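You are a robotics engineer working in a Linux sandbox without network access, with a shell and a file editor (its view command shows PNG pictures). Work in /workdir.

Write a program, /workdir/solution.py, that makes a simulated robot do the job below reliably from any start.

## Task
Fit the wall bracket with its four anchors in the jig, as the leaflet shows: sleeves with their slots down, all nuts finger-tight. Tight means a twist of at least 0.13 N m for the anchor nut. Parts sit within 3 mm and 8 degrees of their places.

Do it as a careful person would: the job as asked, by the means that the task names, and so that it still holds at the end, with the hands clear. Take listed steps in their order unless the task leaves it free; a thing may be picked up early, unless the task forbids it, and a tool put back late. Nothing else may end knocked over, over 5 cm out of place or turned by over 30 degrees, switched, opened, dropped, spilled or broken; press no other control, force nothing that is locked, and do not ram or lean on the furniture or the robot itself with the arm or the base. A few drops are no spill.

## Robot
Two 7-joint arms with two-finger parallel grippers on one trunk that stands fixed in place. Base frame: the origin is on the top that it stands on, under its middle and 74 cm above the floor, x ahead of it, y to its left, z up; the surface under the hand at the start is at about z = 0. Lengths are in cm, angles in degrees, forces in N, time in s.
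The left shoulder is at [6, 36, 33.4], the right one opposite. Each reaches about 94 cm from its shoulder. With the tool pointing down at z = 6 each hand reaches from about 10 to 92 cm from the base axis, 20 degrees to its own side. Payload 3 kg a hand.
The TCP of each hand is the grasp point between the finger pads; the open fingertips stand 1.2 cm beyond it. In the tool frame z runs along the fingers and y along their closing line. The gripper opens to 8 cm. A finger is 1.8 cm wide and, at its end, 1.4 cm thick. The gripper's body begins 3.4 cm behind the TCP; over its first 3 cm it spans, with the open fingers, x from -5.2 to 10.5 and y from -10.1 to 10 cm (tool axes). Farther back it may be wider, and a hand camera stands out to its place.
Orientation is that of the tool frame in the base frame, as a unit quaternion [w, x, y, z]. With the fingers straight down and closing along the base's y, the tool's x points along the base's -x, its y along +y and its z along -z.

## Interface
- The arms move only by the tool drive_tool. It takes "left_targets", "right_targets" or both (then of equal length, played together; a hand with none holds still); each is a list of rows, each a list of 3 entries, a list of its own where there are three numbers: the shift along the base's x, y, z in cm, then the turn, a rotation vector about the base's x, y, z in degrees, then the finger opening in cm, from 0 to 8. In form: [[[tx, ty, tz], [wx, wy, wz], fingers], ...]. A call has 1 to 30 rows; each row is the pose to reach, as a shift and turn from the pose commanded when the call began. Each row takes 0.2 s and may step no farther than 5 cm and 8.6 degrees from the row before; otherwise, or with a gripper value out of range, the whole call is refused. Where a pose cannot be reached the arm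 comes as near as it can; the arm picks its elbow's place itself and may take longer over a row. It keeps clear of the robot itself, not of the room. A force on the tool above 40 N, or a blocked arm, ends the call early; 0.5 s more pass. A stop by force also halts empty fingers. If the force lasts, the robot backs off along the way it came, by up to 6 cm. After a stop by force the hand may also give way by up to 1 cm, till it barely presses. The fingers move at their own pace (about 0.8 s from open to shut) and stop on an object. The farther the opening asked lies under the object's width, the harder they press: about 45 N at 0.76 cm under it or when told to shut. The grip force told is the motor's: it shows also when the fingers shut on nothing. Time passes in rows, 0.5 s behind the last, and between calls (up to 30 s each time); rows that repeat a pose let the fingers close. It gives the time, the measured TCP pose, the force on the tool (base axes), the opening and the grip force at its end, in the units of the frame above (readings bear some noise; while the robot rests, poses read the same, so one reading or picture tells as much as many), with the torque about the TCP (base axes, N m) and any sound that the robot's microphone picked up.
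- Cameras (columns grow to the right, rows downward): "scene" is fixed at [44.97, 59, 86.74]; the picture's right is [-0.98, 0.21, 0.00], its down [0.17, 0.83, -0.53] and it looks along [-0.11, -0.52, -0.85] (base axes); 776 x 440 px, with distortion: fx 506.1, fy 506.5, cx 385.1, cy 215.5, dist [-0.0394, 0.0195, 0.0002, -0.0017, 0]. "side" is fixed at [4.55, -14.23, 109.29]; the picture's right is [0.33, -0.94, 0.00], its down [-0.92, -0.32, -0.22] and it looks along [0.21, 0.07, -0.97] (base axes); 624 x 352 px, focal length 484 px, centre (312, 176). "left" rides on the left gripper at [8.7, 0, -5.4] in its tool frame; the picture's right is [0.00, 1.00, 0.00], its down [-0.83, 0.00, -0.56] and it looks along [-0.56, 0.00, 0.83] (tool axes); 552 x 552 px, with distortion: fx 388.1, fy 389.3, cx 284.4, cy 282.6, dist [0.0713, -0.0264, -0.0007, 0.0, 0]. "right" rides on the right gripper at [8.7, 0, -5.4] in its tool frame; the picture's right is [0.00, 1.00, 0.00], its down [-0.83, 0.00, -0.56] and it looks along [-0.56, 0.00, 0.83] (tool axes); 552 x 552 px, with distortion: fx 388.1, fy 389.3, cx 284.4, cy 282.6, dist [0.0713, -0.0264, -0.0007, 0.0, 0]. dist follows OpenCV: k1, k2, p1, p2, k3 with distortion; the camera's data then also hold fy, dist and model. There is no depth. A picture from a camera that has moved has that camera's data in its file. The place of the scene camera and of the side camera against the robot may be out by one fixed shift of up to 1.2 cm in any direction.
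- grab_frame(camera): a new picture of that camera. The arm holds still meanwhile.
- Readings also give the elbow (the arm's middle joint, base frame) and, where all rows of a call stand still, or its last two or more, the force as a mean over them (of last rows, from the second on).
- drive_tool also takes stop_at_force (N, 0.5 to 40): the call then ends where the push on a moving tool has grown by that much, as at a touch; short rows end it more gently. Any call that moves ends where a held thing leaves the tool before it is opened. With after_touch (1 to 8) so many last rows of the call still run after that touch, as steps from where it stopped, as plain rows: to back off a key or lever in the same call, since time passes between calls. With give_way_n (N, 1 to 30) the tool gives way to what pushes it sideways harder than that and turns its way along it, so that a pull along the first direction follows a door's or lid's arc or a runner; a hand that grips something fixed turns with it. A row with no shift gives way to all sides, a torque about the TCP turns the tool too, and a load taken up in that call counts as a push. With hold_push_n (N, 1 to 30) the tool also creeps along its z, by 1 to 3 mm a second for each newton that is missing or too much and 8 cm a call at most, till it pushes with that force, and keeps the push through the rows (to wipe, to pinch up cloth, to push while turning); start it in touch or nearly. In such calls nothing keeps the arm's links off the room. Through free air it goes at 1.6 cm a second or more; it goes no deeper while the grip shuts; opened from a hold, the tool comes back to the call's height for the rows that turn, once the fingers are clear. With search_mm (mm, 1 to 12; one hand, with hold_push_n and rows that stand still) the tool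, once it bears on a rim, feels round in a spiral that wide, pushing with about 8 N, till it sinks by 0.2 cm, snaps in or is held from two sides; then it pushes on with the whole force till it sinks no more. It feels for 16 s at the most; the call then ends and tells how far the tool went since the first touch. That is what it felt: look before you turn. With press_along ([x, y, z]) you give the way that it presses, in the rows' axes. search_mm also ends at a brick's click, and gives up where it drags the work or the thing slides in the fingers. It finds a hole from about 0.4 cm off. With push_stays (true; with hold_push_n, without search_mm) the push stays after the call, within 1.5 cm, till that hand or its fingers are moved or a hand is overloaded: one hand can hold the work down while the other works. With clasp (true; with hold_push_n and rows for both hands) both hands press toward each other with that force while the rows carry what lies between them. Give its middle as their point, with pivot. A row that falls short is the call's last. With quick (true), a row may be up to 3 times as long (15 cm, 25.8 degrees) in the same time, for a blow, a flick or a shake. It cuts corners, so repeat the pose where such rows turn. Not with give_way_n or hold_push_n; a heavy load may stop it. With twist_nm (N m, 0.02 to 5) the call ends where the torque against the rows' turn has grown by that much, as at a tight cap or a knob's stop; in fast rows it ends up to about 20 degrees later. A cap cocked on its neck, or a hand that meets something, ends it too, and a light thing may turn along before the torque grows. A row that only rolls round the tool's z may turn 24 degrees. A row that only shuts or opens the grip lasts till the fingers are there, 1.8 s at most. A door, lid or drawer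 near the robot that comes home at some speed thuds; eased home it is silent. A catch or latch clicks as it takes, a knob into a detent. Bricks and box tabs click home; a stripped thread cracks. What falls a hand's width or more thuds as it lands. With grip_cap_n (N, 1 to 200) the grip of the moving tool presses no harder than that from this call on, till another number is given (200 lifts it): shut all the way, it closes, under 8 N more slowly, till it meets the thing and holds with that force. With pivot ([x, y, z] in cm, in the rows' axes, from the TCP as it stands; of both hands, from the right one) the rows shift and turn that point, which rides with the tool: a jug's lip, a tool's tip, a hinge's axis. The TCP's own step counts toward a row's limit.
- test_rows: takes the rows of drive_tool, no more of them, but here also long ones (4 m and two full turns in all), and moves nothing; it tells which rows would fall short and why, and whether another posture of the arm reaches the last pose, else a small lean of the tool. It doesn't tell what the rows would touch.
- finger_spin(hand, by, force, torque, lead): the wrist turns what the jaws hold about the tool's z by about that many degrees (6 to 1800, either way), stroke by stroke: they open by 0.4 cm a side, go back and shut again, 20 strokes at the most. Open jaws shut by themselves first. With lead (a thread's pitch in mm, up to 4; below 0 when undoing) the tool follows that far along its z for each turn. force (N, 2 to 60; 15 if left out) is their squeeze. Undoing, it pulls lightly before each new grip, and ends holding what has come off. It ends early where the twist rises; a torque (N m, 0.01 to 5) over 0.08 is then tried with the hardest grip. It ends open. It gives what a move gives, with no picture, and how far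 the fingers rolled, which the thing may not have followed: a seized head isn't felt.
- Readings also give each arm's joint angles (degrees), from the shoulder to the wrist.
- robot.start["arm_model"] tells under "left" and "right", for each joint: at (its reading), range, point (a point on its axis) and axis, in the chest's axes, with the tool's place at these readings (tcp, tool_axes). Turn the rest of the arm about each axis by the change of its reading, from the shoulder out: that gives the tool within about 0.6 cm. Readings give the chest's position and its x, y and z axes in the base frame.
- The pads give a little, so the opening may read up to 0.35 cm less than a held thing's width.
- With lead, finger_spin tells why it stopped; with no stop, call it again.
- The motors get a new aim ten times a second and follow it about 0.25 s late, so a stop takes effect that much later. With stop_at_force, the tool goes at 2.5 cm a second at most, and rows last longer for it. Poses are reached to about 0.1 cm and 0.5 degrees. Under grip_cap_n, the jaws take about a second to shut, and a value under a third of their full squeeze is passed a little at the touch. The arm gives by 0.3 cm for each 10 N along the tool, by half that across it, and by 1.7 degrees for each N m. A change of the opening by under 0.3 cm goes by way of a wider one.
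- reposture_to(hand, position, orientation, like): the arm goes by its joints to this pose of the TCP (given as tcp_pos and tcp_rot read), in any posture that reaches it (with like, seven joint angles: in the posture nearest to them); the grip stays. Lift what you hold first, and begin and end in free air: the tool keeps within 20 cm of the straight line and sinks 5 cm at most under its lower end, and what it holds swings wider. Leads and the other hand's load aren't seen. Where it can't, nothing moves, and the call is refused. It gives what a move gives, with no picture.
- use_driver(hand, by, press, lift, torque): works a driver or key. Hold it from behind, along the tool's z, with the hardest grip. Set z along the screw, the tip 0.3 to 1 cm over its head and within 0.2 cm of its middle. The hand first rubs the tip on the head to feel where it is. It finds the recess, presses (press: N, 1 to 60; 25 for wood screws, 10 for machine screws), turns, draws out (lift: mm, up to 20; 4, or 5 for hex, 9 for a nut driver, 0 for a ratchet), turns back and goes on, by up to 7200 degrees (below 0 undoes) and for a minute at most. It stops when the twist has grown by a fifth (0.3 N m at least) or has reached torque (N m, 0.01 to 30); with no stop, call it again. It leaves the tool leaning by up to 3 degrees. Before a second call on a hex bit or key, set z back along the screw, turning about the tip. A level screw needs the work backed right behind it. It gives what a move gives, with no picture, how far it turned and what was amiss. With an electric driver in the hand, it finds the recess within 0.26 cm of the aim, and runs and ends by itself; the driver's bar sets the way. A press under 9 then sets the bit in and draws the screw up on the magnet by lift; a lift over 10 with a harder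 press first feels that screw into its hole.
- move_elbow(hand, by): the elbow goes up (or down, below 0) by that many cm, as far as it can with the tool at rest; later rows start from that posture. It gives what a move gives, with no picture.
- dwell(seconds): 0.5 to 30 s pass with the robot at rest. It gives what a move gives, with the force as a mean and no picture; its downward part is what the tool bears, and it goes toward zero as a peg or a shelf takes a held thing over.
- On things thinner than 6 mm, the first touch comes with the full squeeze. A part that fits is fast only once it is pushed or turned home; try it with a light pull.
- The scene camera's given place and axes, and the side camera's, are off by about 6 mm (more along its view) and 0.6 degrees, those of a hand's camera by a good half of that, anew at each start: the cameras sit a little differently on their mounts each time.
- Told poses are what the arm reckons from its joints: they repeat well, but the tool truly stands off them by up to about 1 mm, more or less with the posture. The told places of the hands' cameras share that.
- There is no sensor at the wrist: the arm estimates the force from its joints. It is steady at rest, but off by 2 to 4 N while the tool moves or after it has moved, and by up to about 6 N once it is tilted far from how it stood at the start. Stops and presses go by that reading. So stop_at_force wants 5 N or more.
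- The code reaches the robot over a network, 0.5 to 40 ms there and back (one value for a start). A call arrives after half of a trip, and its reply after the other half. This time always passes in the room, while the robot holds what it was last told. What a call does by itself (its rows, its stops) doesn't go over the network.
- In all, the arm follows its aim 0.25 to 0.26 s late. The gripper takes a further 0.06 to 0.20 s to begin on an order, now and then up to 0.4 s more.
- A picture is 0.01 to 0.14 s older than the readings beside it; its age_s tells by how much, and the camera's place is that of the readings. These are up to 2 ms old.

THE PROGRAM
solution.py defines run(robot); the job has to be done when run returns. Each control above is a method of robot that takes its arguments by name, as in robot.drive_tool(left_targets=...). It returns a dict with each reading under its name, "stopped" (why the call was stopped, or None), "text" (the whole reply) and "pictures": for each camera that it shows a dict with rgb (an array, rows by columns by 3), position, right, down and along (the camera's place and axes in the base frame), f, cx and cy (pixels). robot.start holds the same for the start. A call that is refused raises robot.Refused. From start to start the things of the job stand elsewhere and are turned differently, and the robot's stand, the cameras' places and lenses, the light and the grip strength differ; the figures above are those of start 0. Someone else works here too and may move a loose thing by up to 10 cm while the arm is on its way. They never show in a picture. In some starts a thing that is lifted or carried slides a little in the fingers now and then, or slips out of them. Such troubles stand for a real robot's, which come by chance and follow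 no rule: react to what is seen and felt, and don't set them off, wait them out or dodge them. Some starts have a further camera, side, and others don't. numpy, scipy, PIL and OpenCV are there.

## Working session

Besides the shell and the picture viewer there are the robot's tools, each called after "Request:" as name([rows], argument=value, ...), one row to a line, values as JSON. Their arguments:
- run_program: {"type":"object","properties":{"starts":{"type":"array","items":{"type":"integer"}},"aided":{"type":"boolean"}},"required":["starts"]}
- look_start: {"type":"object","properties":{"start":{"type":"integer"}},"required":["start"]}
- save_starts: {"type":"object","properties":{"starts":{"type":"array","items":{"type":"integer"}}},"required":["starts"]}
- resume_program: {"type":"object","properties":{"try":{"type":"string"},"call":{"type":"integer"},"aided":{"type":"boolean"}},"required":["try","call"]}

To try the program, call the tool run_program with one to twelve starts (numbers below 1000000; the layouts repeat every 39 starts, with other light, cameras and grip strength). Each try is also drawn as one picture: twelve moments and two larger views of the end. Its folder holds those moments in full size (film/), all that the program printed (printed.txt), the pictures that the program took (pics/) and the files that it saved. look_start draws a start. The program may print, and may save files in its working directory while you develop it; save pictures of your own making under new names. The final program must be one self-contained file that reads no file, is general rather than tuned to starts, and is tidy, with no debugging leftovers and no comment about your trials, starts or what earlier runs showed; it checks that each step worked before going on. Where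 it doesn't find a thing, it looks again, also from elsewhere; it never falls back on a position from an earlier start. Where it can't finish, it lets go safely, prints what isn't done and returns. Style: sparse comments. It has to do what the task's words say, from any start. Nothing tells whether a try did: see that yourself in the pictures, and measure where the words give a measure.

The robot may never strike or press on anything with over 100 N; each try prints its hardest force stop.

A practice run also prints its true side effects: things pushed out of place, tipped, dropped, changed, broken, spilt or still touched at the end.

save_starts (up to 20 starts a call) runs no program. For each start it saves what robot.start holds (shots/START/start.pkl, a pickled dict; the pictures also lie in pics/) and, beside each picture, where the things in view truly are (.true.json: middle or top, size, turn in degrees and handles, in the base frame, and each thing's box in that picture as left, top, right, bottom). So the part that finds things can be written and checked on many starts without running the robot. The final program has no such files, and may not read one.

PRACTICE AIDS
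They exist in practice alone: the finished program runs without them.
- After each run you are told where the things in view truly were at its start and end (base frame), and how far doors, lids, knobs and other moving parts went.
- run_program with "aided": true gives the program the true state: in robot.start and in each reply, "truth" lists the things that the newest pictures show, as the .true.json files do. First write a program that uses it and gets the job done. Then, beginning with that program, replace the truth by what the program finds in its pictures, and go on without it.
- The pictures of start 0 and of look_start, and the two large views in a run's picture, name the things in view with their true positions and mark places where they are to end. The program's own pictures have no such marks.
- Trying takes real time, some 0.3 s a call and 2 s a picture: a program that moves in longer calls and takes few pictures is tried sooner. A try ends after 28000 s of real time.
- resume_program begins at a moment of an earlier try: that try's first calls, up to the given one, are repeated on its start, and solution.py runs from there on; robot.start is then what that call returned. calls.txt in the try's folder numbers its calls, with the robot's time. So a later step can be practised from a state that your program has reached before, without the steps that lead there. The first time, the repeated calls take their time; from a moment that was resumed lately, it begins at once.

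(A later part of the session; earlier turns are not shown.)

```bash
cd /workdir/dev; sed -n 288,312p p3.py; echo -------; sed -n 1,25p p4.py; echo ------; cat p5.py
```

```text
        """Nuts and washers."""
        for p, _ in self.blobs(brass, 1.15, 0.15, 24) + self.blobs(glare, 1.05, 0.25, 8):
            floors = [floor for floor in self.floors(p) if not self.taken(at_height(p, floor + 0.5), 1.7)]
            guesses = [Part('washer', at_height(p, floor)) for floor in floors]
            guesses += [Part('nut', at_height(p, floor), rz(a)) for floor in floors for a in range(0, 60, 15)]
            if not guesses:
                continue
            part = self.best(guesses, 0.5)
            free = self.best([part], 0.1, rise=0.3, lean=15)
            others = [free] if free.pos[2] > part.pos[2] + (0.05 if free.tilt > 8 else 0.2) else []
            if part.score < 0.65:
                poses = itertools.product(floors, range(0, 180, 20))
                others.append(self.best([Part.centred('nut', at_height(p, z + 0.95), on_its_side(a)) for z, a in poses], 0.5))
            yield max([part] + others, key=lambda other: other.score + 0.03 * (other is part) + 0.04 * other.lying)

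    def bracket(self):
        image = self.level(0.7)[::2, ::2]
        dark = np.clip((85 - brightness(image)) / 30, 0, 1) * np.clip((tints(image)[1] + 0.14) / 0.08, 0, 1)
        dark *= (brightness(image) > 0) * self.table[::2, ::2]
        score, yaws = sweep(range(0, 180, 5), lambda yaw: block(self.rough, dark, PLATE_HALF, yaw))
        for p, cell in peaks(self.rough, score, 0.3, 5, 1):
            guesses = [Part('bracket', at_height(p, floor), rz(yaws[cell] + a)) for floor in (0, DECK) for a in range(-4, 5, 2)]
            part = self.best(guesses, 0.7)
            loose = self.best([part], 0.3, rise=0.5, lean=8)
            yield loose if loose.score > part.score + 0.05 else part
-------


def box_points(half, heights, middle=(0, 0), spacing=0.5):
    x, y = (c + np.linspace(-h, h, int(2 * h / spacing) + 2) for c, h in zip(middle, half))
    return np.array(list(itertools.product(x, y, heights)))


def pipe_points(radius, heights, middle=(0, 0), n=12):
    return np.vstack([radius * around(n) + at_height(middle, z) for z in heights])


def placed(points, place):
    return points @ rz(place[3]).T + at_height(place, 0)


SOLIDS = {
    'bolt': np.vstack([pipe_points(1.08, (0, 0.8)), pipe_points(0.6, np.linspace(1.4, 9.4, 13), n=8)]),
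    'sleeve': pipe_points(0.8, np.linspace(0, 6, 10)),
    'bracket': np.vstack([box_points(PLATE_HALF, [0, PLATE_TOP])]
                         + [box_points((np.sqrt(2.3 ** 2 - max(z - 2.3, 0) ** 2) + 0.01, 0.22), [z], (0, y))
                            for y in (-1.43, 1.43) for z in (1.2, 2.3, 3.0, 3.6, 4.1, 4.45, 4.59)]),
    'washer': pipe_points(1.3, (0, 0.25), n=16),
    'nut': pipe_points(1.05, (0, 0.5, 1))}
JIG_POINTS = np.vstack([box_points(JIG_HALF, [DECK])] + [box_points((1.2, 1.2), [0.4], (0, y)) for y in (-10.1, 10.1)]
                       + [pipe_points(0.45, [0.7], (0, y)) for y in (-10.1, 10.1)]
------


KINDS = ('bolt', 'sleeve', 'bracket', 'washer', 'nut')
GRIP_AT = {'bolt': 8.3, 'sleeve': 4.9, 'bracket': 3.1, 'washer': 0.125, 'nut': 0.5}
WIDTH = {'bolt': 1.12, 'sleeve': 1.57, 'bracket': 3.22, 'washer': 2.5, 'nut': 1.86}
SYMMETRY = {'bolt': 60, 'sleeve': 20, 'bracket': 180, 'washer': 20, 'nut': 20}
RELEASE = {'bolt': DECK, 'sleeve': 4.0, 'bracket': SEAT['bracket'], 'washer': 9.9, 'nut': TIP - 0.1}
PITCHES = {0: 0.0, 10: 0.7, -10: 0.7, 20: 1.0, -20: 1.2, 30: 1.5, 40: 2.0, 48: 2.5, 56: 3.0, 65: 3.8}
RINGS = ('washer', 'nut')
AIMS = ((0, 0), (0, 0), (0.13, 0), (-0.13, 0), (0, 0.12), (0, -0.12))
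PAD = np.array([0, 0, 0.3])
CRUISE, SINK, FAR_SIDE, MOST_FOLDED = 2.3, 3.5, 69.0, 168.0
LEAD, NUT_HOLD, NUT_GAP, PRIED = 0.175, 1.42, 2.7, 1.95
# A nut's corners pry the fingers apart at about 0.009 N m for each newton of the squeeze.
SPIN_GRIP, TIGHTENING_GRIPS = 5, (14, 32)


class Site:
    """What stands where."""

    def __init__(self):
        self.jig, self.leaflet, self.boards = None, None, {}
        self.loose, self.fitted = [], {}
        self.lean = np.zeros((4, 3))

    def corners(self, kind):
        return [0] if kind == 'bracket' else range(4)

    def vacant(self, kind):
        return [corner for corner in self.corners(kind) if (kind, corner) not in self.fitted]

    def due(self):
        """The kind of part whose turn it is, or None when all are in."""
        return next((kind for kind in KINDS if self.vacant(kind)), None)

    def covers(self, kind, corner):
        """The fitted places that lie over this one."""
        return [(k, c) for k, c in self.fitted if KINDS.index(k) > KINDS.index(kind) and (c == corner or 'bracket' in (k, kind))]

    def fit(self, part, corner):
        seat = self.seat(part.kind, corner)
        self.fitted[part.kind, corner] = Part('nut', at_height(part.pos, seat.pos[2]), rz(part.yaw)) if part.kind == 'nut' else seat

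    def seat(self, kind, corner, jig=None, z=None):
        """A part in its place in the jig, on the bolts as they were last seen to stand."""
        jig = self.jig if jig is None else jig
        sockets = placed(CORNERS, jig)
        tips, yaw = sockets + self.lean * (kind != 'bolt'), jig[3] + 30 * (kind == 'bolt')
        if kind == 'bracket':
            arms, middle = sockets - sockets.mean(0), tips.mean(0)
            yaw += np.degrees(np.cross(arms, tips - middle)[:, 2].sum() / (arms ** 2).sum())
        else:
            middle = tips[corner]
        return Part(kind, at_height(middle, (SEAT[kind] if z is None else z) + jig[2]), rz(yaw))

    def assembly(self, before):
        """The parts that may be in the jig by the time that one of this kind has its turn."""
        return [self.seat(kind, corner) for kind in KINDS[:max(1, KINDS.index(before))] for corner in self.corners(kind)]

    def parts(self):
        return self.loose + list(self.fitted.values())

    def cloud(self, without=None, parts=None):
        """Points on everything that the hand has to keep clear of."""
        parts = self.parts() if parts is None else parts
        points = [placed(JIG_POINTS, self.jig), MAST_POINTS] + [board_points(*board) for board in self.boards.items()]
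        points += [] if self.leaflet is None else [leaflet_points(self.leaflet)]
        return np.vstack(points + [solid(part) for part in parts if part is not without])

    def height(self, R, gap, held=None):
        """The height of the TCP at which the hand and its load pass over all the work."""
        return max([TIP] + [part.top[2] for part in self.fitted.values()]) + CRUISE + lowest(R, gap, held)

    def floor(self, part):
        """The level that the fingertips have to stay above."""
        bottom = solid(part)[:, 2].min()
        if part.kind == 'washer' and RAIL - 0.3 < bottom < RAIL + 0.5:
            return bottom - (RAIL - DECK)
        if part.tilt > 8 and not part.lying:
            return max(bottom, 0)
        return min((0.0, DECK, RAIL, 3.2, SEAT['washer']), key=lambda z: abs(z - bottom))

    def on_jig(self, part):
        return within(solid(part), self.jig, JIG_HALF).any()


class Grip:
    """One way of taking a part: the tool's pose, and the way there from above."""

    def __init__(self, arm, part, p, R, style, q, cost):
        self.arm, self.part, self.p, self.R, self.q, self.cost = arm, part, p, R, q, cost
        self.held = part.carried(-p @ R, R.T)
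        self.width, self.gap, self.pinch = style.width, style.width + style.slack, style.pinch
        self.route = None


# Yaws come with costs of their own. Shift moves the grip along the level, lift upward, back along the fingers.
# A pinch has the fingertips on the floor.
Style = namedtuple('Style', 'cost pitch yaws width slack shift lift back pinch', defaults=(1.4, 0.0, 0.0, 0.0, False))


def grip_styles(part, floor):
    width, both = WIDTH[part.kind], [(0, 0), (180, 0)]
    across = [(90, 0), (270, 0)]
    if part.kind == 'washer' and part.tilt > 20:
        styles = [Style(1 + cost, pitch, both, width, lift=lift) for pitch, cost in PITCHES.items() for lift in (0, 0.3)]
    elif part.lying and part.kind == 'nut':
        styles = [Style(cost + abs(shift), pitch, both, 2.1, shift=shift)
                  for pitch, cost in ((45, 0), (30, 0.5), (0, 1.5)) for shift in (0, -0.6, 0.6)]
        styles += [Style(5 + lift, 0, across, LENGTH['nut'], lift=lift) for lift in (0, DECK)]
    elif part.lying:
        leans = ((50, 0, 0), (42, 0, 0.7), (-25, 180, 2.0), (-12, 180, 2.5), (0, 180, 3.0), (0, 0, 4.0), (25, 0, 4.0), (25, 180, 4.0))
        styles = [Style(cost + 0.6 * down + 2 * lift, pitch, [(yaw, 0)], width, shift=down * (1 if yaw == 0 else -1), lift=lift)
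                  for pitch, yaw, cost in leans for down in range(5) for lift in (0, 0.4)]
        styles += [Style(6 + lift, 0, across, LENGTH['sleeve'], lift=lift) for lift in (0, 0.4) if part.kind == 'sleeve']
    elif part.kind == 'nut':
        yaws = [(a, (0.3, 0.9, 0.6, 0, 0.6, 0.9)[a // 10 % 6]) for a in range(0, 360, 10)]
        styles = [Style(cost + 3 * abs(shift), pitch, yaws, width, shift=shift)
                  for pitch, cost in PITCHES.items() if pitch < 50 for shift in (0, -0.55, 0.55)]
        styles += [Style(4 + 3 * abs(shift), pitch, yaws, width, shift=shift, lift=0.3)
                   for pitch in (0, 20, 40, 44) for shift in (0, -0.55, 0.55, -0.85)]
    elif part.kind == 'washer':
        yaws = [(a, 0) for a in range(0, 360, 8)]
        styles = [Style(1.2 + abs(pitch) / 5, pitch, yaws, width, lift=part.pos[2] - floor, pinch=True) for pitch in (0, 8, -8)]
        styles += [Style(cost, pitch, yaws, width) for pitch, cost in PITCHES.items() if pitch < 50 and part.pos[2] > floor + 0.5]
    else:
        yaws = both if part.kind == 'bracket' else [(a, 0) for a in range(0, 360, 12)]
        styles = [Style(cost, pitch, yaws, width) for pitch, cost in PITCHES.items() if abs(pitch) != 10 or part.kind == 'bracket']
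        styles += [style._replace(cost=style.cost + 0.9, back=0.65) for style in styles if style.pitch >= 30 and part.kind != 'bracket']
    return styles + [style._replace(cost=style.cost + 1.2, slack=0.7) for style in styles]


def grip_point(part, R, style, floor):
    """Where the TCP is to be."""
    inside = np.array([0, 0, 0.85]) if part.kind in RINGS and part.tilt <= 20 else PAD + style.back * UP
    p = (part.middle if style.width > 5 else part.pos + part.axis * GRIP_AT[part.kind]) - R @ inside
    short = floor + style.lift + 0.15 + 0.9 * abs(R[2, 0]) + 1.2 * abs(R[2, 2]) - p[2]
    corner = np.clip(R[2, 0], -0.6, 0.6) * (short > 0 and part.kind == 'nut')
    return p + max(short, 0) * UP + unit(at_height(R[:, 0], 0)) * (style.shift + 0.7 * corner)


def at_rest(part):
    """How a part comes to rest that is let go of just over the table."""
    if abs(part.axis[2]) > 0.55:
        return Part(part.kind, at_height(part.middle, 0), rz(heading(part.rot[:, 0])))
    return part.carried(-solid(part)[:, 2].min() * UP, np.eye(3))


def samples(route, step=1.5):
    return np.vstack([route[:1]] + [np.linspace(a, b, int(norm(b - a) / step) + 2)[1:] for a, b in zip(route, route[1:])])


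def foremost(p, R, gap):
    return (p[:, :1] + R[:, 0] @ hand_corners(gap).T).max(1)


def load_is_clear(cloud, held, p, R):
    """Whether a held part passes over the cloud at all these poses."""
    points = (solid(held)[::3] @ R.transpose(0, 2, 1) + p[:, None]).reshape(-1, 3)
    cloud = cloud[cloud[:, 2] > points[:, 2].min() - 0.2]
    return not len(cloud) or cKDTree(cloud * [1, 1, 0.7]).query(points * [1, 1, 0.7])[0].min() > 0.6


class Planner:
    """Chooses arms, grips and ways."""

    def __init__(self, site, arms):
        self.site, self.arms = site, arms
        self.failed, self.barred, self.shunned = [], [], []

    def rate(self, arm, p, R, gap, cloud, seed=None):
        q, cost = arm.rate(p, R, gap, cloud, seed)
        cost[foremost(p, R, gap) > FAR_SIDE] = np.inf
        for grips, near, alike in ((self.failed, 0.4, 2.5), (self.barred, 1.2, np.inf)):
            for grip in (grip for grip in grips if grip.arm is arm):
                cost += np.where(norm(p - grip.p) < 2, np.where(norm(rotvec(R @ grip.R.T)) < 14, alike, near), 0)
        return q, cost

    def grips(self, part, cloud, style):
        """The grips of one style that the hand has room for and an arm can reach."""
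        start = part.yaw if part.kind in ('bracket', 'nut') else heading(part.axis) * (part.tilt > 20)
        R = np.array([tool(start + yaw, style.pitch) for yaw, _ in style.yaws])
        p = np.array([grip_point(part, rotation, style, self.site.floor(part)) for rotation in R])
        roomy = np.nonzero(hand_room(cloud, p, R, style.width, 0.1) > 0)[0]
        for arm in self.arms if len(roomy) else ():
            for k, q, cost in zip(roomy, *self.rate(arm, p[roomy], R[roomy], style.width + style.slack, cloud)):
                if np.isfinite(cost):
                    cost += style.cost + style.yaws[k][1] + 0.4 * arm.parked + np.abs(q - arm.joints()).max() / 400
                    yield Grip(arm, part, p[k], R[k], style, q, cost)

    def way_up(self, grip, cloud):
        """Finds the grip's way between the part and the travelling height."""
        arm, part, p, R = grip.arm, grip.part, grip.p, grip.R
        lift = p + UP * (0.6 if part.lying or part.pos[2] < 0.6 else {'bolt': 2.6, 'sleeve': 1.9}.get(part.kind, 0.6))
        top, outward = self.site.height(R, grip.gap, grip.held), unit(at_height(p - arm.base, 0))
        crowd = np.vstack([cloud, solid(part)])
        for way in (UP, -R[:, 2], unit(UP + outward), unit(UP + 2.2 * outward)):
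            bend = lift + way * min(12, (top - lift[2]) / way[2])
            route = np.array([p, lift, bend, at_height(bend, top)])
            path = samples(route)
            turns = np.tile(R, (len(path), 1, 1))
            q, cost = self.rate(arm, path, turns, grip.gap, crowd, grip.q)
            aloft = path[:, 2] > lift[2] + 0.01
            if np.isfinite(cost).all() and (way[2] > 0.999 or load_is_clear(cloud, grip.held, path[aloft], turns[aloft])):
                grip.route, grip.q = route, q[-1]
                return True
        return False

    def best_grip(self, parts, usable=lambda grip: True, scenery=None, limit=np.inf, square=False):
        """The cheapest grip on any of the parts that has a way up and is usable; a square one is deep and along the part's axis."""
        styles = [(style, part) for part in parts for style in grip_styles(part, self.site.floor(part))
                  if style.cost < limit and not (square and (style.pitch or style.lift or part.tilt > 4))]
        styles.sort(key=lambda pair: pair[0].cost)
        clouds, waiting = {part: self.site.cloud(part, scenery) for part in parts}, []
        for (style, part), bound in zip(styles, [style.cost for style, _ in styles[1:]] + [limit]):
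            waiting = sorted(waiting + list(self.grips(part, clouds[part], style)), key=lambda grip: grip.cost)
            while waiting and waiting[0].cost < min(bound + 0.4 * (bound > style.cost), limit):
                grip = waiting.pop(0)
                if self.way_up(grip, clouds[grip.part]) and usable(grip):
                    return grip
        return None

    def deliveries(self, arm, held, p, R, cloud, extra):
        """Those poses at which a held part can be let go of, the best first, with the posture at the travelling height."""
        gap = max(WIDTH[held.kind], abs(held.axis[1]) * LENGTH[held.kind]) + 0.8
        q, cost = self.rate(arm, p, R, gap, cloud)
        cost = cost + extra + np.abs(q - arm.joints()).max(1) / 300
        if held.kind == 'nut' and p[0, 2] > TIP:
            cost += arm.roll_left(q, 1) / 50 + np.where(q[:, 3] > MOST_FOLDED, np.inf, 0)
        for k in np.argsort(cost)[:min(np.isfinite(cost).sum(), 8)]:
            path = samples(np.array([p[k], at_height(p[k], self.site.height(R[k], gap, held))]), 2.5)
            turns = np.tile(R[k], (len(path), 1, 1))
            postures, costs = self.rate(arm, path, turns, gap, cloud, q[k])
            if np.isfinite(costs).all() and (held.kind != 'bracket' or p[k, 2] > TIP or load_is_clear(cloud, held, path, turns)):
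                yield p[k], R[k], postures[-1]

    def insertion(self, arm, held, corner, without=None):
        """How a held part is brought into its place, or None."""
        seat = self.site.seat(held.kind, corner, arm.jig, RELEASE[held.kind])
        options = list(itertools.product((0, 1.5, 3.0) if held.kind == 'sleeve' else (0,), range(0, 360, SYMMETRY[held.kind])))
        R, higher = np.array([rz(a) @ seat.rot @ held.rot.T for _, a in options]), np.array(options)[:, 0]
        p = seat.pos - R @ held.pos + np.outer(higher, UP)
        return next(self.deliveries(arm, held, p, R, self.site.cloud(without), higher / 2), None)

    def nut_grip(self, nut):
        """The arm, posture and pose in which to take a nut on its bolt, with room to turn it."""
        R = np.array([tool(nut.yaw + 30 + a) for a in range(0, 360, 60)])
        p, options = np.tile(nut.pos + NUT_HOLD * UP, (6, 1)), []
        cloud = self.site.cloud(parts=self.site.loose + [part for part in self.site.fitted.values() if part.kind != 'washer'])
        for arm in self.arms:
            q, cost = self.rate(arm, p, R, NUT_GAP, cloud)
            cost += 2 * arm.parked + 5 * (arm.roll_left(q, -1) < 120) + 5 * (q[:, 3] > MOST_FOLDED) + np.abs(q - arm.joints()).max(1) / 200
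            options += [(cost[k], arm, q[k], p[k], R[k]) for k in np.nonzero(np.isfinite(cost))[0]]
        if not options:
            raise Trouble('no hand can get at a nut on its bolt')
        return min(options, key=lambda option: option[0])[1:]

    def serving(self, kind):
        """The arms that reach the next place for a kind of part with their fingers down."""
        seat = self.site.seat(kind, self.site.vacant(kind)[0])
        p, R = np.tile(at_height(seat.pos, TIP + 1), (4, 1)), np.array([tool(yaw) for yaw in range(0, 360, 90)])
        postures = (arm.kin.solve(p, R, arm.seeds(p, R), 24) for arm in self.arms)
        return [arm for arm, (q, solved) in zip(self.arms, postures) if (solved & (q[:, 3] < MOST_FOLDED)).any()] or self.arms

    def free_spots(self, arm, kind, near, without=None):
        """Open places on the table within the arm's easy reach, the best ones first."""
        site, size = self.site, 8.5 if kind == 'bracket' else 1.5
        spots = lattice((20, 2), (50, 2), (0, 1)) + at_height(site.jig, 0)
        cloud = site.cloud(without)
        low, tall = (cKDTree(cloud[cloud[:, 2] > z, :2]).query(spots[:, :2])[0] for z in (0.05, 4.0))
        assembly = norm(np.maximum(np.abs((spots - at_height(site.jig, 0)) @ rz(site.jig[3]))[:, :2] - PLATE_HALF, 0))
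        own, other = (norm(spots[:, :2] - one.base[:2]) for one in (arm, arm.other))
        cost = (norm(spots - near) / 40 + np.clip(size + 3.5 - low, 0, 9) + np.clip(8 - tall, 0, 9) / 2
                + np.clip(10 - assembly, 0, 9) / 2 + np.clip(30 - own, 0, 99) / 2 + np.clip(own - 62, 0, 99) / 4
                + np.clip(24 - other, 0, 99) / 2 + np.clip(20 - spots[:, 0], 0, 99) / 4)
        if arm not in self.serving(kind):
            cost += np.clip(30 - other, 0, 99) / 2 + np.clip(other - 62, 0, 99) / 4
        cost[(low < size + 1.2) | (assembly < 6)] = np.inf
        for place in self.shunned:
            cost[norm(spots - place) < 13 + size] = np.inf
        chosen = []
        for k in np.argsort(cost)[:min(np.isfinite(cost).sum(), 200)]:
            if all(norm(spots[k] - spot) > 5 for spot in chosen):
                chosen.append(spots[k])
        return chosen[:6]

    def deposit(self, arm, held, near, without=None):
        """Where and how to set a held part down, as upright as the hand can turn it, so that it is easy to take again."""
        site, ring = self.site, held.kind in RINGS
        natural = wrap(np.degrees(np.arctan2(held.axis[0], -held.axis[2])), 180 if ring else 360)
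        options = [(natural, 0)] + [(pitch, 2 + abs(pitch - natural) / 15) for pitch in (-25, -12, 0, 25, 45) if ring]
        if abs(held.axis[1]) > 0.7:
            options = [(0, 0)]
        elif abs(natural) > 30 and not ring:
            options += [(wrap(natural + 90, 180), 3)]
        R = np.array([tool(yaw, pitch) for pitch, _ in options for yaw in range(0, 360, 30)])
        drop = np.maximum(lowest(R, WIDTH[held.kind] + 0.8) + 0.08, -(R[:, 2] @ solid(held).T).min(1))
        later = site.assembly(held.kind) + [part for part in site.loose if part is not without and KINDS.index(part.kind) > KINDS.index(held.kind)]
        fallback, serving = None, self.serving(held.kind)
        for spot in self.free_spots(arm, held.kind, near, without):
            p = np.c_[spot[:2] - (R @ held.middle)[:, :2], drop]
            for found in self.deliveries(arm, held, p, R, site.cloud(without), np.repeat([cost for _, cost in options], 12)):
                part, fallback = at_rest(held.carried(*found[:2])), fallback or found
                if self.best_grip([part], lambda grip: grip.arm in serving, later, 1.4 + 1.2 * (part.kind == 'washer')):
                    return found
                if not part.lying:
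                    break
        return fallback

    def line(self, arm, start, goal, cloud, sag=np.inf):
        """The tool's poses on the joints' straight way, lifted by sag at most to pass over the work; None where it isn't clear."""
        q = np.linspace(start, goal, int(np.abs(goal - start).max()) + 2)
        p, R = arm.kin.forward(q)[:2]
        lift = np.maximum(self.site.height(R, arm.opening, arm.held) - p[:, 2], 0)
        p[:, 2] += lift
        steps = np.maximum(norm(np.diff(p, axis=0)) / 3.8, norm(rotvec(R[1:] @ R[:-1].transpose(0, 2, 1))) / 7.0)
        k = np.unique(np.searchsorted(np.cumsum(steps), np.arange(1, steps.sum() - 0.3, 0.95)))
        q, p, R = q[k], p[k], R[k]
        if not len(k) or (lift.max() <= sag and min(arm.body_room(p, R).min() + 0.3, arm.link_room(q, cloud).min() + 1) > 0
                          and hand_room(cloud, p, R, arm.opening).min() > 0 and foremost(p, R, arm.opening).max() < FAR_SIDE + 1
                          and (arm.held is None or load_is_clear(cloud, arm.held, p, R))):
            return list(zip(p, R))
        return None

    def flight(self, arm, goal):
        """Tool poses that lead high over the work to a posture, or None."""
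        cloud, start = self.site.cloud(), arm.nominal()
        for via in ([], [arm.hub(start)], [arm.hub(goal)], [arm.hub(start), arm.hub(goal)], [arm.hub(start, 0), arm.hub(goal, 0)]):
            stops = [start, *via, goal]
            legs = [self.line(arm, a, b, cloud) for a, b in zip(stops, stops[1:])]
            if all(leg is not None for leg in legs):
                return sum(legs, [])
        return None

    def aloft(self, arm, q, cloud):
        """A posture and its pose over that of q, high enough for a move by the joints, or None."""
        p, R = arm.kin.forward(q)[:2]
        p[:, 2] = np.maximum(p[:, 2], self.site.height(R, arm.opening, arm.held) + SINK)
        for out in (0, 5, -5):
            place = p + out * unit(at_height(p[0] - arm.base, 0))
            posture, solved = arm.kin.solve(place, R, q, 24)
            if solved[0] and arm.body_room(place, R)[0] > 0 and hand_room(cloud, place, R, arm.opening)[0] > 0:
                return posture[0], place[0], R[0]
        return None

    def swing(self, arm, goal):
        """The two ends of a clear move by the joints, or None."""
        cloud = self.site.cloud()
        ends = [self.aloft(arm, q, cloud) for q in (arm.joints(), goal)]
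        return ends if all(ends) and self.line(arm, ends[0][0], ends[1][0], cloud, 0) is not None else None
```

```bash
cd /workdir/dev; sed -n 1,340p p6.py
```

```text
def recognise(tracers, part):
    """A loose part, fitted anew near the place where it was seen before."""
    angles = {'nut': (0, -15, 15, 30), 'bracket': (0, -3, 3)}.get(part.kind, (0,)) if part.tilt < 8 else (0, -4, 4)
    guess = seek(tracers, spun(part, angles), 1.0, close=True)[0]
    seen = refine(tracers, guess, *((0.1, 2.0) if part.tilt > 8 else (0.03, 0.3)))
    seen.score = min(seen.score, seek(tracers[-1:], [seen], 0.1)[0].score + 0.15)
    return seen


def in_fingers(view, held):
    """A held part's pose in the tool frame, fitted anew."""
    tracers, model = [Tracer(view)] + [Tracer(view, golden=True)] * (held.kind == 'bolt'), EDGES[held.kind]
    pivot = held.pos + held.axis * GRIP_AT[held.kind]

    def moved(x):
        swing = turn([x[3], x[4], 0], 1)
        return Part(held.kind, pivot + x[:3] + swing @ (held.pos - pivot), swing @ held.rot @ rz(x[5]))

    def place(x, _):
        part = moved(x).carried(view.tcp, view.rot)
        return part.rot, part.pos

    def rating(x, shifts=np.zeros((1, 3))):
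        features = (head_edges, tip_edges) if held.kind == 'bolt' else (model,)
        return np.mean([support(tracers, feature, place, x, shifts @ view.rot.T) for feature in features], 0)

    shifts, tried = lattice((0.3, 0.06), (0.06, 0.06), (1.0, 0.08)), []
    doubt = 0.05 * norm(shifts * [3, 3, 1])
    for pitch, spin in itertools.product(np.arange(-15, 15.1, 1.5), range(-30, 30, 10) if held.kind == 'bolt' else (0,)):
        scores = rating([0, 0, 0, 0, pitch, spin], shifts) - doubt - 0.004 * abs(pitch)
        tried.append((scores.max(), [*shifts[scores.argmax()], 0, pitch, spin]))
    spin = {'bolt': 15, 'bracket': 0.5, 'nut': 2}.get(held.kind, 0.01)
    x = fit(tracers, model, place, np.zeros(6), [0.1, 0.04, 0.3, 0.5, 3, spin], (3, 2.5, 2), max(tried)[1])
    part = moved(x)
    part.score = rating(x)[0]
    note('  in fingers', held.kind, x, round(part.score, 2), 'grid', np.array(max(tried)[1]), round(max(tried)[0], 2))
    return part


def shows_brass(tracers, sleeve):
    """Whether the bare bolt shows where the sleeve's flank should be."""
    tones = []
    for tracer in tracers:
        flank = 0.8 * around(24, heading(tracer.view.pos - sleeve.pos) - 15)[:3, None] + np.outer(np.linspace(1.5, 5.3, 12), UP)
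        pixels = tracer.view.project(flank + sleeve.pos)
        tones += list(tints(tracer.sample(tracer.smooth, pixels))[0][tracer.sample(tracer.free, pixels, cv2.INTER_NEAREST) > 0])
    return len(tones) < 12 or np.median(tones) > 0.04


def tip_at(tracers, stud, reach=0.5):
    """The bolt whose threaded end shows near that of the given one."""
    return refine(tracers, seek(tracers, [stud], reach, tip_edges, close=True)[0], 0.02, 0.1, tip_edges)


def perched(tracers, seat):
    """The washer that fits best as one that leans from the plate on the end of this seat's bolt, or lies on that end."""
    tracers = tracers + [Tracer(tracer.view, golden=True) for tracer in tracers]
    guesses = [Part.centred('washer', seat.pos + R @ [0.4, 0, 1.03], R @ turn(EY, 47)) for R in map(rz, range(0, 360, 12))]
    guesses.append(Part('washer', at_height(seat.pos, TIP)))
    return max((refine(tracers, guess, 0.05, 4) for guess in seek(tracers, guesses, 0.48)[:4]), key=lambda part: part.score)


class Job:
    """The work, step by step."""

    def __init__(self, robot):
        readings = dict(robot.start)
        self.arms = left, right = [Arm(robot, hand, readings) for hand in HANDS]
        left.other, right.other = right, left
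        self.site = Site()
        self.planner = Planner(self.site, self.arms)
        self.arm, self.way_out, self.surveys, self.tightened = left, [], 0, {}
        self.setbacks = (Trouble, robot.Refused, ValueError, cv2.error)

    # Getting about

    def swing(self, goal):
        """Goes over the goal by the joints, which keeps the elbow up; tells whether it did."""
        ends = self.planner.swing(self.arm, goal)
        if ends and norm(ends[0][1] - self.arm.pose()[0]) > 1.2:
            self.arm.move(ends[0][1])
        return bool(ends) and self.arm.reposture(*ends[1])

    def swing_near(self, q):
        return self.swing(q) or self.swing(q + (self.arm.hub(q) - q) / 4)

    def cross(self, q, p, R):
        arm = self.arm
        change = np.abs(q - arm.joints())
        if (change[:6].max() > 25 or change[6] > 70) and not self.swing_near(q) and change[:6].max() > 40 and self.swing(arm.hub(q)):
            self.swing_near(q)
        if not arm.is_at(p, R):
            poses = self.planner.flight(arm, q)
            if poses is None:
                raise Unreached('there was no clear way')
            arm.follow(poses + [(p, R)], rest=1)

    def draw_back(self):
        """Takes the hand a little toward the middle of its own reach, and raises the elbow."""
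        arm = self.arm
        p, R = arm.pose()
        shift = 6 * unit(at_height(arm.base + 35 * EX - p, 0))
        if hand_room(self.site.cloud(), (p + shift)[None], R[None], arm.opening)[0] > 0:
            arm.drive([(shift * k / 2, np.zeros(3)) for k in (1, 2)])
        arm.raise_elbow()

    def travel(self, q, p, R):
        """Goes high over the work to the pose p, R, which has the posture q."""
        self.way_out = []
        try:
            self.cross(q, p, R)
        except Unreached:
            self.draw_back()
            self.cross(q, p, R)

    def fly_to(self, p, R):
        """Travels to a pose in free air, if the arm can take it."""
        q, cost = self.planner.rate(self.arm, p[None], R[None], self.arm.opening, self.site.cloud())
        if np.isfinite(cost[0]):
            self.travel(q[0], p, R)
        return np.isfinite(cost[0])

    def withdraw(self):
        """Back up to the travelling height, the way the hand came, or else edging away from the robot."""
        arm = self.arm
        p, R = arm.pose()
        way = [point for point in self.way_out if point[2] > p[2] + 0.05] or [p]
        top = self.site.height(R, arm.opening, arm.held)
        way += [at_height(way[-1], top)] if way[-1][2] < top - 0.1 else []
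        for _ in range(4):
            try:
                arm.follow([(point, R) for point in way], step=3.0, rest=1)
                break
            except Unreached:
                p = arm.pose()[0]
                nearest = min((arm.base, arm.other.base, TRUNK), key=lambda base: norm((p - base)[:2]))
                away = unit(at_height(p - nearest if norm((p - arm.base)[:2]) < 70 else p - nearest + 3 * (arm.base - p), 0))
                way = [at_height(p + 3 * away, top)]
        self.way_out = []

    def go_to_rest(self):
        arm, q = self.arm, self.arm.rest()
        p, R = (value[0] for value in arm.kin.forward(q)[:2])
        if self.surveys:
            self.travel(q, p, R)
        elif not arm.is_at(p, R) and not arm.reposture(q):
            raise Trouble('an arm could not go to its rest')

    def fold_to(self, q):
        arm = self.arm
        if not (arm.reposture(q) or arm.reposture((arm.rest() + PARKED) / 2) and arm.reposture(q)):
            raise Trouble('an arm found no way to or from its parking place')

    def park(self):
        if not self.arm.parked:
            self.go_to_rest()
            self.fold_to(PARKED)
            self.arm.parked = True

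    def use(self, arm):
        """Brings this arm out, and the other one out of its way."""
        if arm is not self.arm:
            self.park()
            self.arm = arm
        if arm.parked:
            self.fold_to(arm.rest())
            arm.parked = False

    # Looking

    def view_from(self, p, R):
        q, solved = self.arm.kin.solve(p[None], R[None], self.arm.seeds(p[None], R[None]), 30)
        return [self.arm.look()] if solved[0] and self.arm.reposture(q[0], p, R) else []

    def view_down(self, camera, pitch=34.3):
        return self.view_from(camera - tool(0, pitch) @ CAMERA_AT, tool(0, pitch))

    def prepare(self):
        """Finds the jig, and measures each hand camera's mount by it."""
        for self.arm in self.arms:
            self.arm.move(at_height(self.arm.pose()[0], 38))
        self.use(self.arms[0])
        for camera in ((38, 4, 48), (30, -8, 46), (30, 20, 46), (44, -16, 48), (44, 26, 48)):
            found = [find_jig(view) for view in self.view_down(np.array(camera, float))]
            if found and found[0][1] > 0.4:
                break
        else:
            raise Trouble('the jig was not found')
        for arm in self.arms:
            self.use(arm)
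            self.measure_mount(found[0][0] if arm is self.arms[0] else self.arms[0].jig)
        self.site.jig = np.mean([arm.jig for arm in self.arms], 0)

    def measure_mount(self, jig):
        arm, views = self.arm, []
        bearing = heading(jig[:3] - arm.kin.base)
        for offset in (0, 25):
            for yaw, pitch, z, back in ((-90, 0, 19, 0), (-20, 0, 19, 0), (50, 0, 19, 0), (110, 0, 19, 0), (170, 0, 19, 0),
                                        (90, 30, 24, 6), (0, 35, 18, 6), (0, -15, 18, -12)):
                yaw = bearing + arm.side * (yaw - offset)
                views += self.view_from(at_height(jig, z) + back * rz(yaw) @ EX, tool(yaw, pitch))
            arm.jig, score = calibrate(views, jig) if len(views) > 4 else (jig, 0)
            note('mount', arm.hand, arm.jig, arm.mount.offset, score, len(views))
            if score > 0.55:
                return
        raise Trouble('the jig was not seen clearly')

    def survey(self, known=()):
        """Looks the whole table over for the parts besides the known ones, from other places each time."""
        site, views = self.site, []
        shift = np.array([(0, 0), (-3, 6), (3, -6), (-5, -3)][self.surveys % 4])
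        for arm in (self.arm, self.arm.other):
            self.use(arm)
            self.go_to_rest()
            ys = [y for y in site.jig[1] + shift[1] + np.arange(-48, 49, 16) if (y > 0) == (arm.side > 0)][::arm.side]
            taken = []
            for x, pitch, row in ((41, 27, ys[::-1]), (24, 34.3, ys)):
                for y in row:
                    taken += self.view_down(np.array([x + shift[0], y, 40.0]), pitch)
            if taken and not self.surveys:
                balance(taken)
            views += taken
        self.surveys += 1
        bases = [(arm.base, 8.0) for arm in self.arms] + [(TRUNK, 6.0)]
        found = Survey(views, [-4, site.jig[1] - 63], [66, site.jig[1] + 63], site.jig, bases)
        wanted = {kind: len(site.vacant(kind)) - sum(part.kind == kind for part in known) for kind in KINDS}
        site.loose = [*known, *found.find_parts([*site.fitted.values(), *known], wanted)]
        site.boards.update(found.boards)
        site.leaflet = site.leaflet if found.leaflet is None else found.leaflet
        note('survey', site.leaflet, site.boards, *site.loose)

    def seated(self, tracers, kind, corner, allowance=0.0):
        """The part as it shows in its place in the jig, or None."""
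        seat = self.site.seat(kind, corner, self.arm.jig)
        tracers = [tracer for tracer in tracers if tracer.shows(seat.top)]
        if not tracers or (kind == 'sleeve' and shows_brass(tracers, seat)):
            return None
        guesses = spun(seat, range(0, 60, 10) if kind == 'nut' else (-2, 0, 2) if kind == 'bracket' else (0,))
        guesses += [guess.carried(rise * UP, np.eye(3)) for guess in guesses for rise in (0.5, 1.0) if kind == 'nut']
        model = washer_outline if kind == 'washer' else None
        guess = max(seek(tracers, guesses, 0.25, model), key=lambda guess: guess.score - 0.2 * guess.pos[2])
        part = refine(tracers, guess, 0.1, 0.5, model)
        note('  seated?', kind, corner, part.middle - seat.middle, round(part.score, 2), round(part.tilt, 1), round(wrap(part.yaw - seat.yaw, 60), 1))
        off = norm((part.middle - seat.middle) * [1, 1, kind != 'nut'])
        return part if part.score > LEAST_SEATED[kind] - allowance and off < 0.4 + 4 * allowance else None

    def watch_tips(self, tracers):
        """Notes how the bolts stand."""
        for corner in range(4):
            socket = placed(CORNERS, self.arm.jig)[corner] + UP * (DECK + self.arm.jig[2])
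            watching = [tracer for tracer in tracers if tracer.shows(socket + UP * LENGTH['bolt'])]
            if ('bolt', corner) in self.site.fitted and watching:
                stud = tip_at(watching, Part('bolt', socket + self.site.lean[corner]))
                note('  tip', corner, stud.top - socket, round(stud.score, 2))
                if stud.score > 0.45:
                    self.site.lean[corner] = at_height(stud.top - socket, 0)

    def views_of_jig(self):
        """Tracers of ever more views of the jig with the empty hand."""
        bearing = heading(self.site.jig[:3] - self.arm.kin.base)
        for yaw in (0, 80, -80):
            R = tool(bearing + yaw, 12)
            if self.fly_to(at_height(self.site.jig, 21) + 5 * rz(bearing + yaw) @ EX, R):
                yield Tracer(self.arm.look())

    def confirm(self, kind, corner):
        """The part as it shows in its place, from where the hand is or else from more sides."""
        tracers = []
        for tracer in itertools.chain([Tracer(self.arm.look())], self.views_of_jig()):
            tracers.append(tracer)
            self.watch_tips(tracers)
            part = self.seated(tracers, kind, corner)
            if part:
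                self.site.fit(part, corner)
                return
        raise Trouble(f'a {kind} is not in its place')

    def inspect(self):
        """Finds out anew what is in the jig, as far as it shows; gives the washers that hang on a bolt's end."""
        site, tracers = self.site, list(self.views_of_jig())
        if not tracers:
            raise Trouble('the jig cannot be looked at')
        self.watch_tips(tracers)
        for kind in KINDS[KINDS.index(site.due() or 'nut')::-1]:
            for corner in (corner for corner in site.corners(kind) if not site.covers(kind, corner)):
                part = self.seated(tracers, kind, corner, 0.05 if site.fitted.pop((kind, corner), None) else 0)
                if part:
                    site.fit(part, corner)
                elif kind == 'nut':
                    self.tightened.pop(corner, None)
        hanging = [perched(tracers, site.seat('washer', corner, self.arm.jig)) for corner in site.vacant('washer') if site.due() == 'washer']
        note('  hanging?', *hanging)
        return [part for part in hanging if part.score > 0.36]

    # Handling

    def approach(self, grip):
        """Brings the open fingers round the part; gives the part as seen, or None if it has to be planned for anew."""
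        arm, part, R = grip.arm, grip.part, grip.R
        self.use(arm)
        arm.opening = grip.gap
        self.travel(grip.q, grip.route[-1], R)
        if not arm.can_follow([(point, R) for point in grip.route[-2::-1]]):
            raise Unreached(f'a {part.kind} is out of reach')
        if abs(arm.read('finger_gap') - grip.gap) > 0.2:
            arm.fingers(grip.gap)
        tracers, route = [], grip.route
        for near in (False, True):
            if near:
                self.way_out = route[1:]
                arm.follow([(point, R) for point in route[-2:1:-1] if point[2] > above[2]] + [(above, R)], rest=1)
            tracers.append(Tracer(arm.look()))
            seen = recognise(tracers, part)
            note('  seen', seen, seen.middle - grip.part.middle)
            awkward = part.kind in RINGS and part.tilt > 20 or self.site.on_jig(part)
            if seen.score < LEAST_SCORE[part.kind] - (0.13 if awkward else 0.05):
                raise Trouble(f'a {part.kind} is no longer where it was')
            swing = rz(wrap(seen.yaw - grip.part.yaw, 60) if part.lying or part.kind in ('bracket', 'nut') else 0)
            reverse = part.kind == 'sleeve' and slot_side(tracers, seen) < -0.25 * len(tracers)
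            if reverse and not part.lying:
                raise Trouble('a sleeve stands upside down')
            if reverse or norm(seen.middle - grip.part.middle) > 0.6 or norm(rotvec(swing)) > 10:
                self.site.loose[self.site.loose.index(grip.part)] = flipped(seen) if reverse else seen
                self.withdraw()
                return None
            part, R = seen, swing @ grip.R
            route = grip.route + at_height(seen.middle + swing @ (grip.p - grip.part.middle) - grip.p, 0)
            above = route[1] + unit(route[2] - route[1]) * max(0.3, 3.2 - norm(route[1] - route[0]))
        self.way_out = route[1:]
        arm.follow([(point, R) for point in (above, route[1])], step=1.0, stop_at_force=10)
        arm.follow([(point, R) for point in steps(route[1], route[0], [route[0][2]])], rest=1, stop_at_force=10)
        if arm.pose()[0][2] > route[0][2] + 0.2:
            raise Trouble(f'the fingers met something on the way to a {part.kind}')
        return part

    def pick(self, grip):
        """Takes a part and lifts it; tells whether it was where the plan had it."""
        note('pick', grip.arm.hand, grip.part, 'yaw', round(heading(grip.R[:, 1]) - 90), 'pitch', round(np.degrees(np.arcsin(grip.R[2, 0]))), 'cost', round(grip.cost, 2), grip.q)
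```

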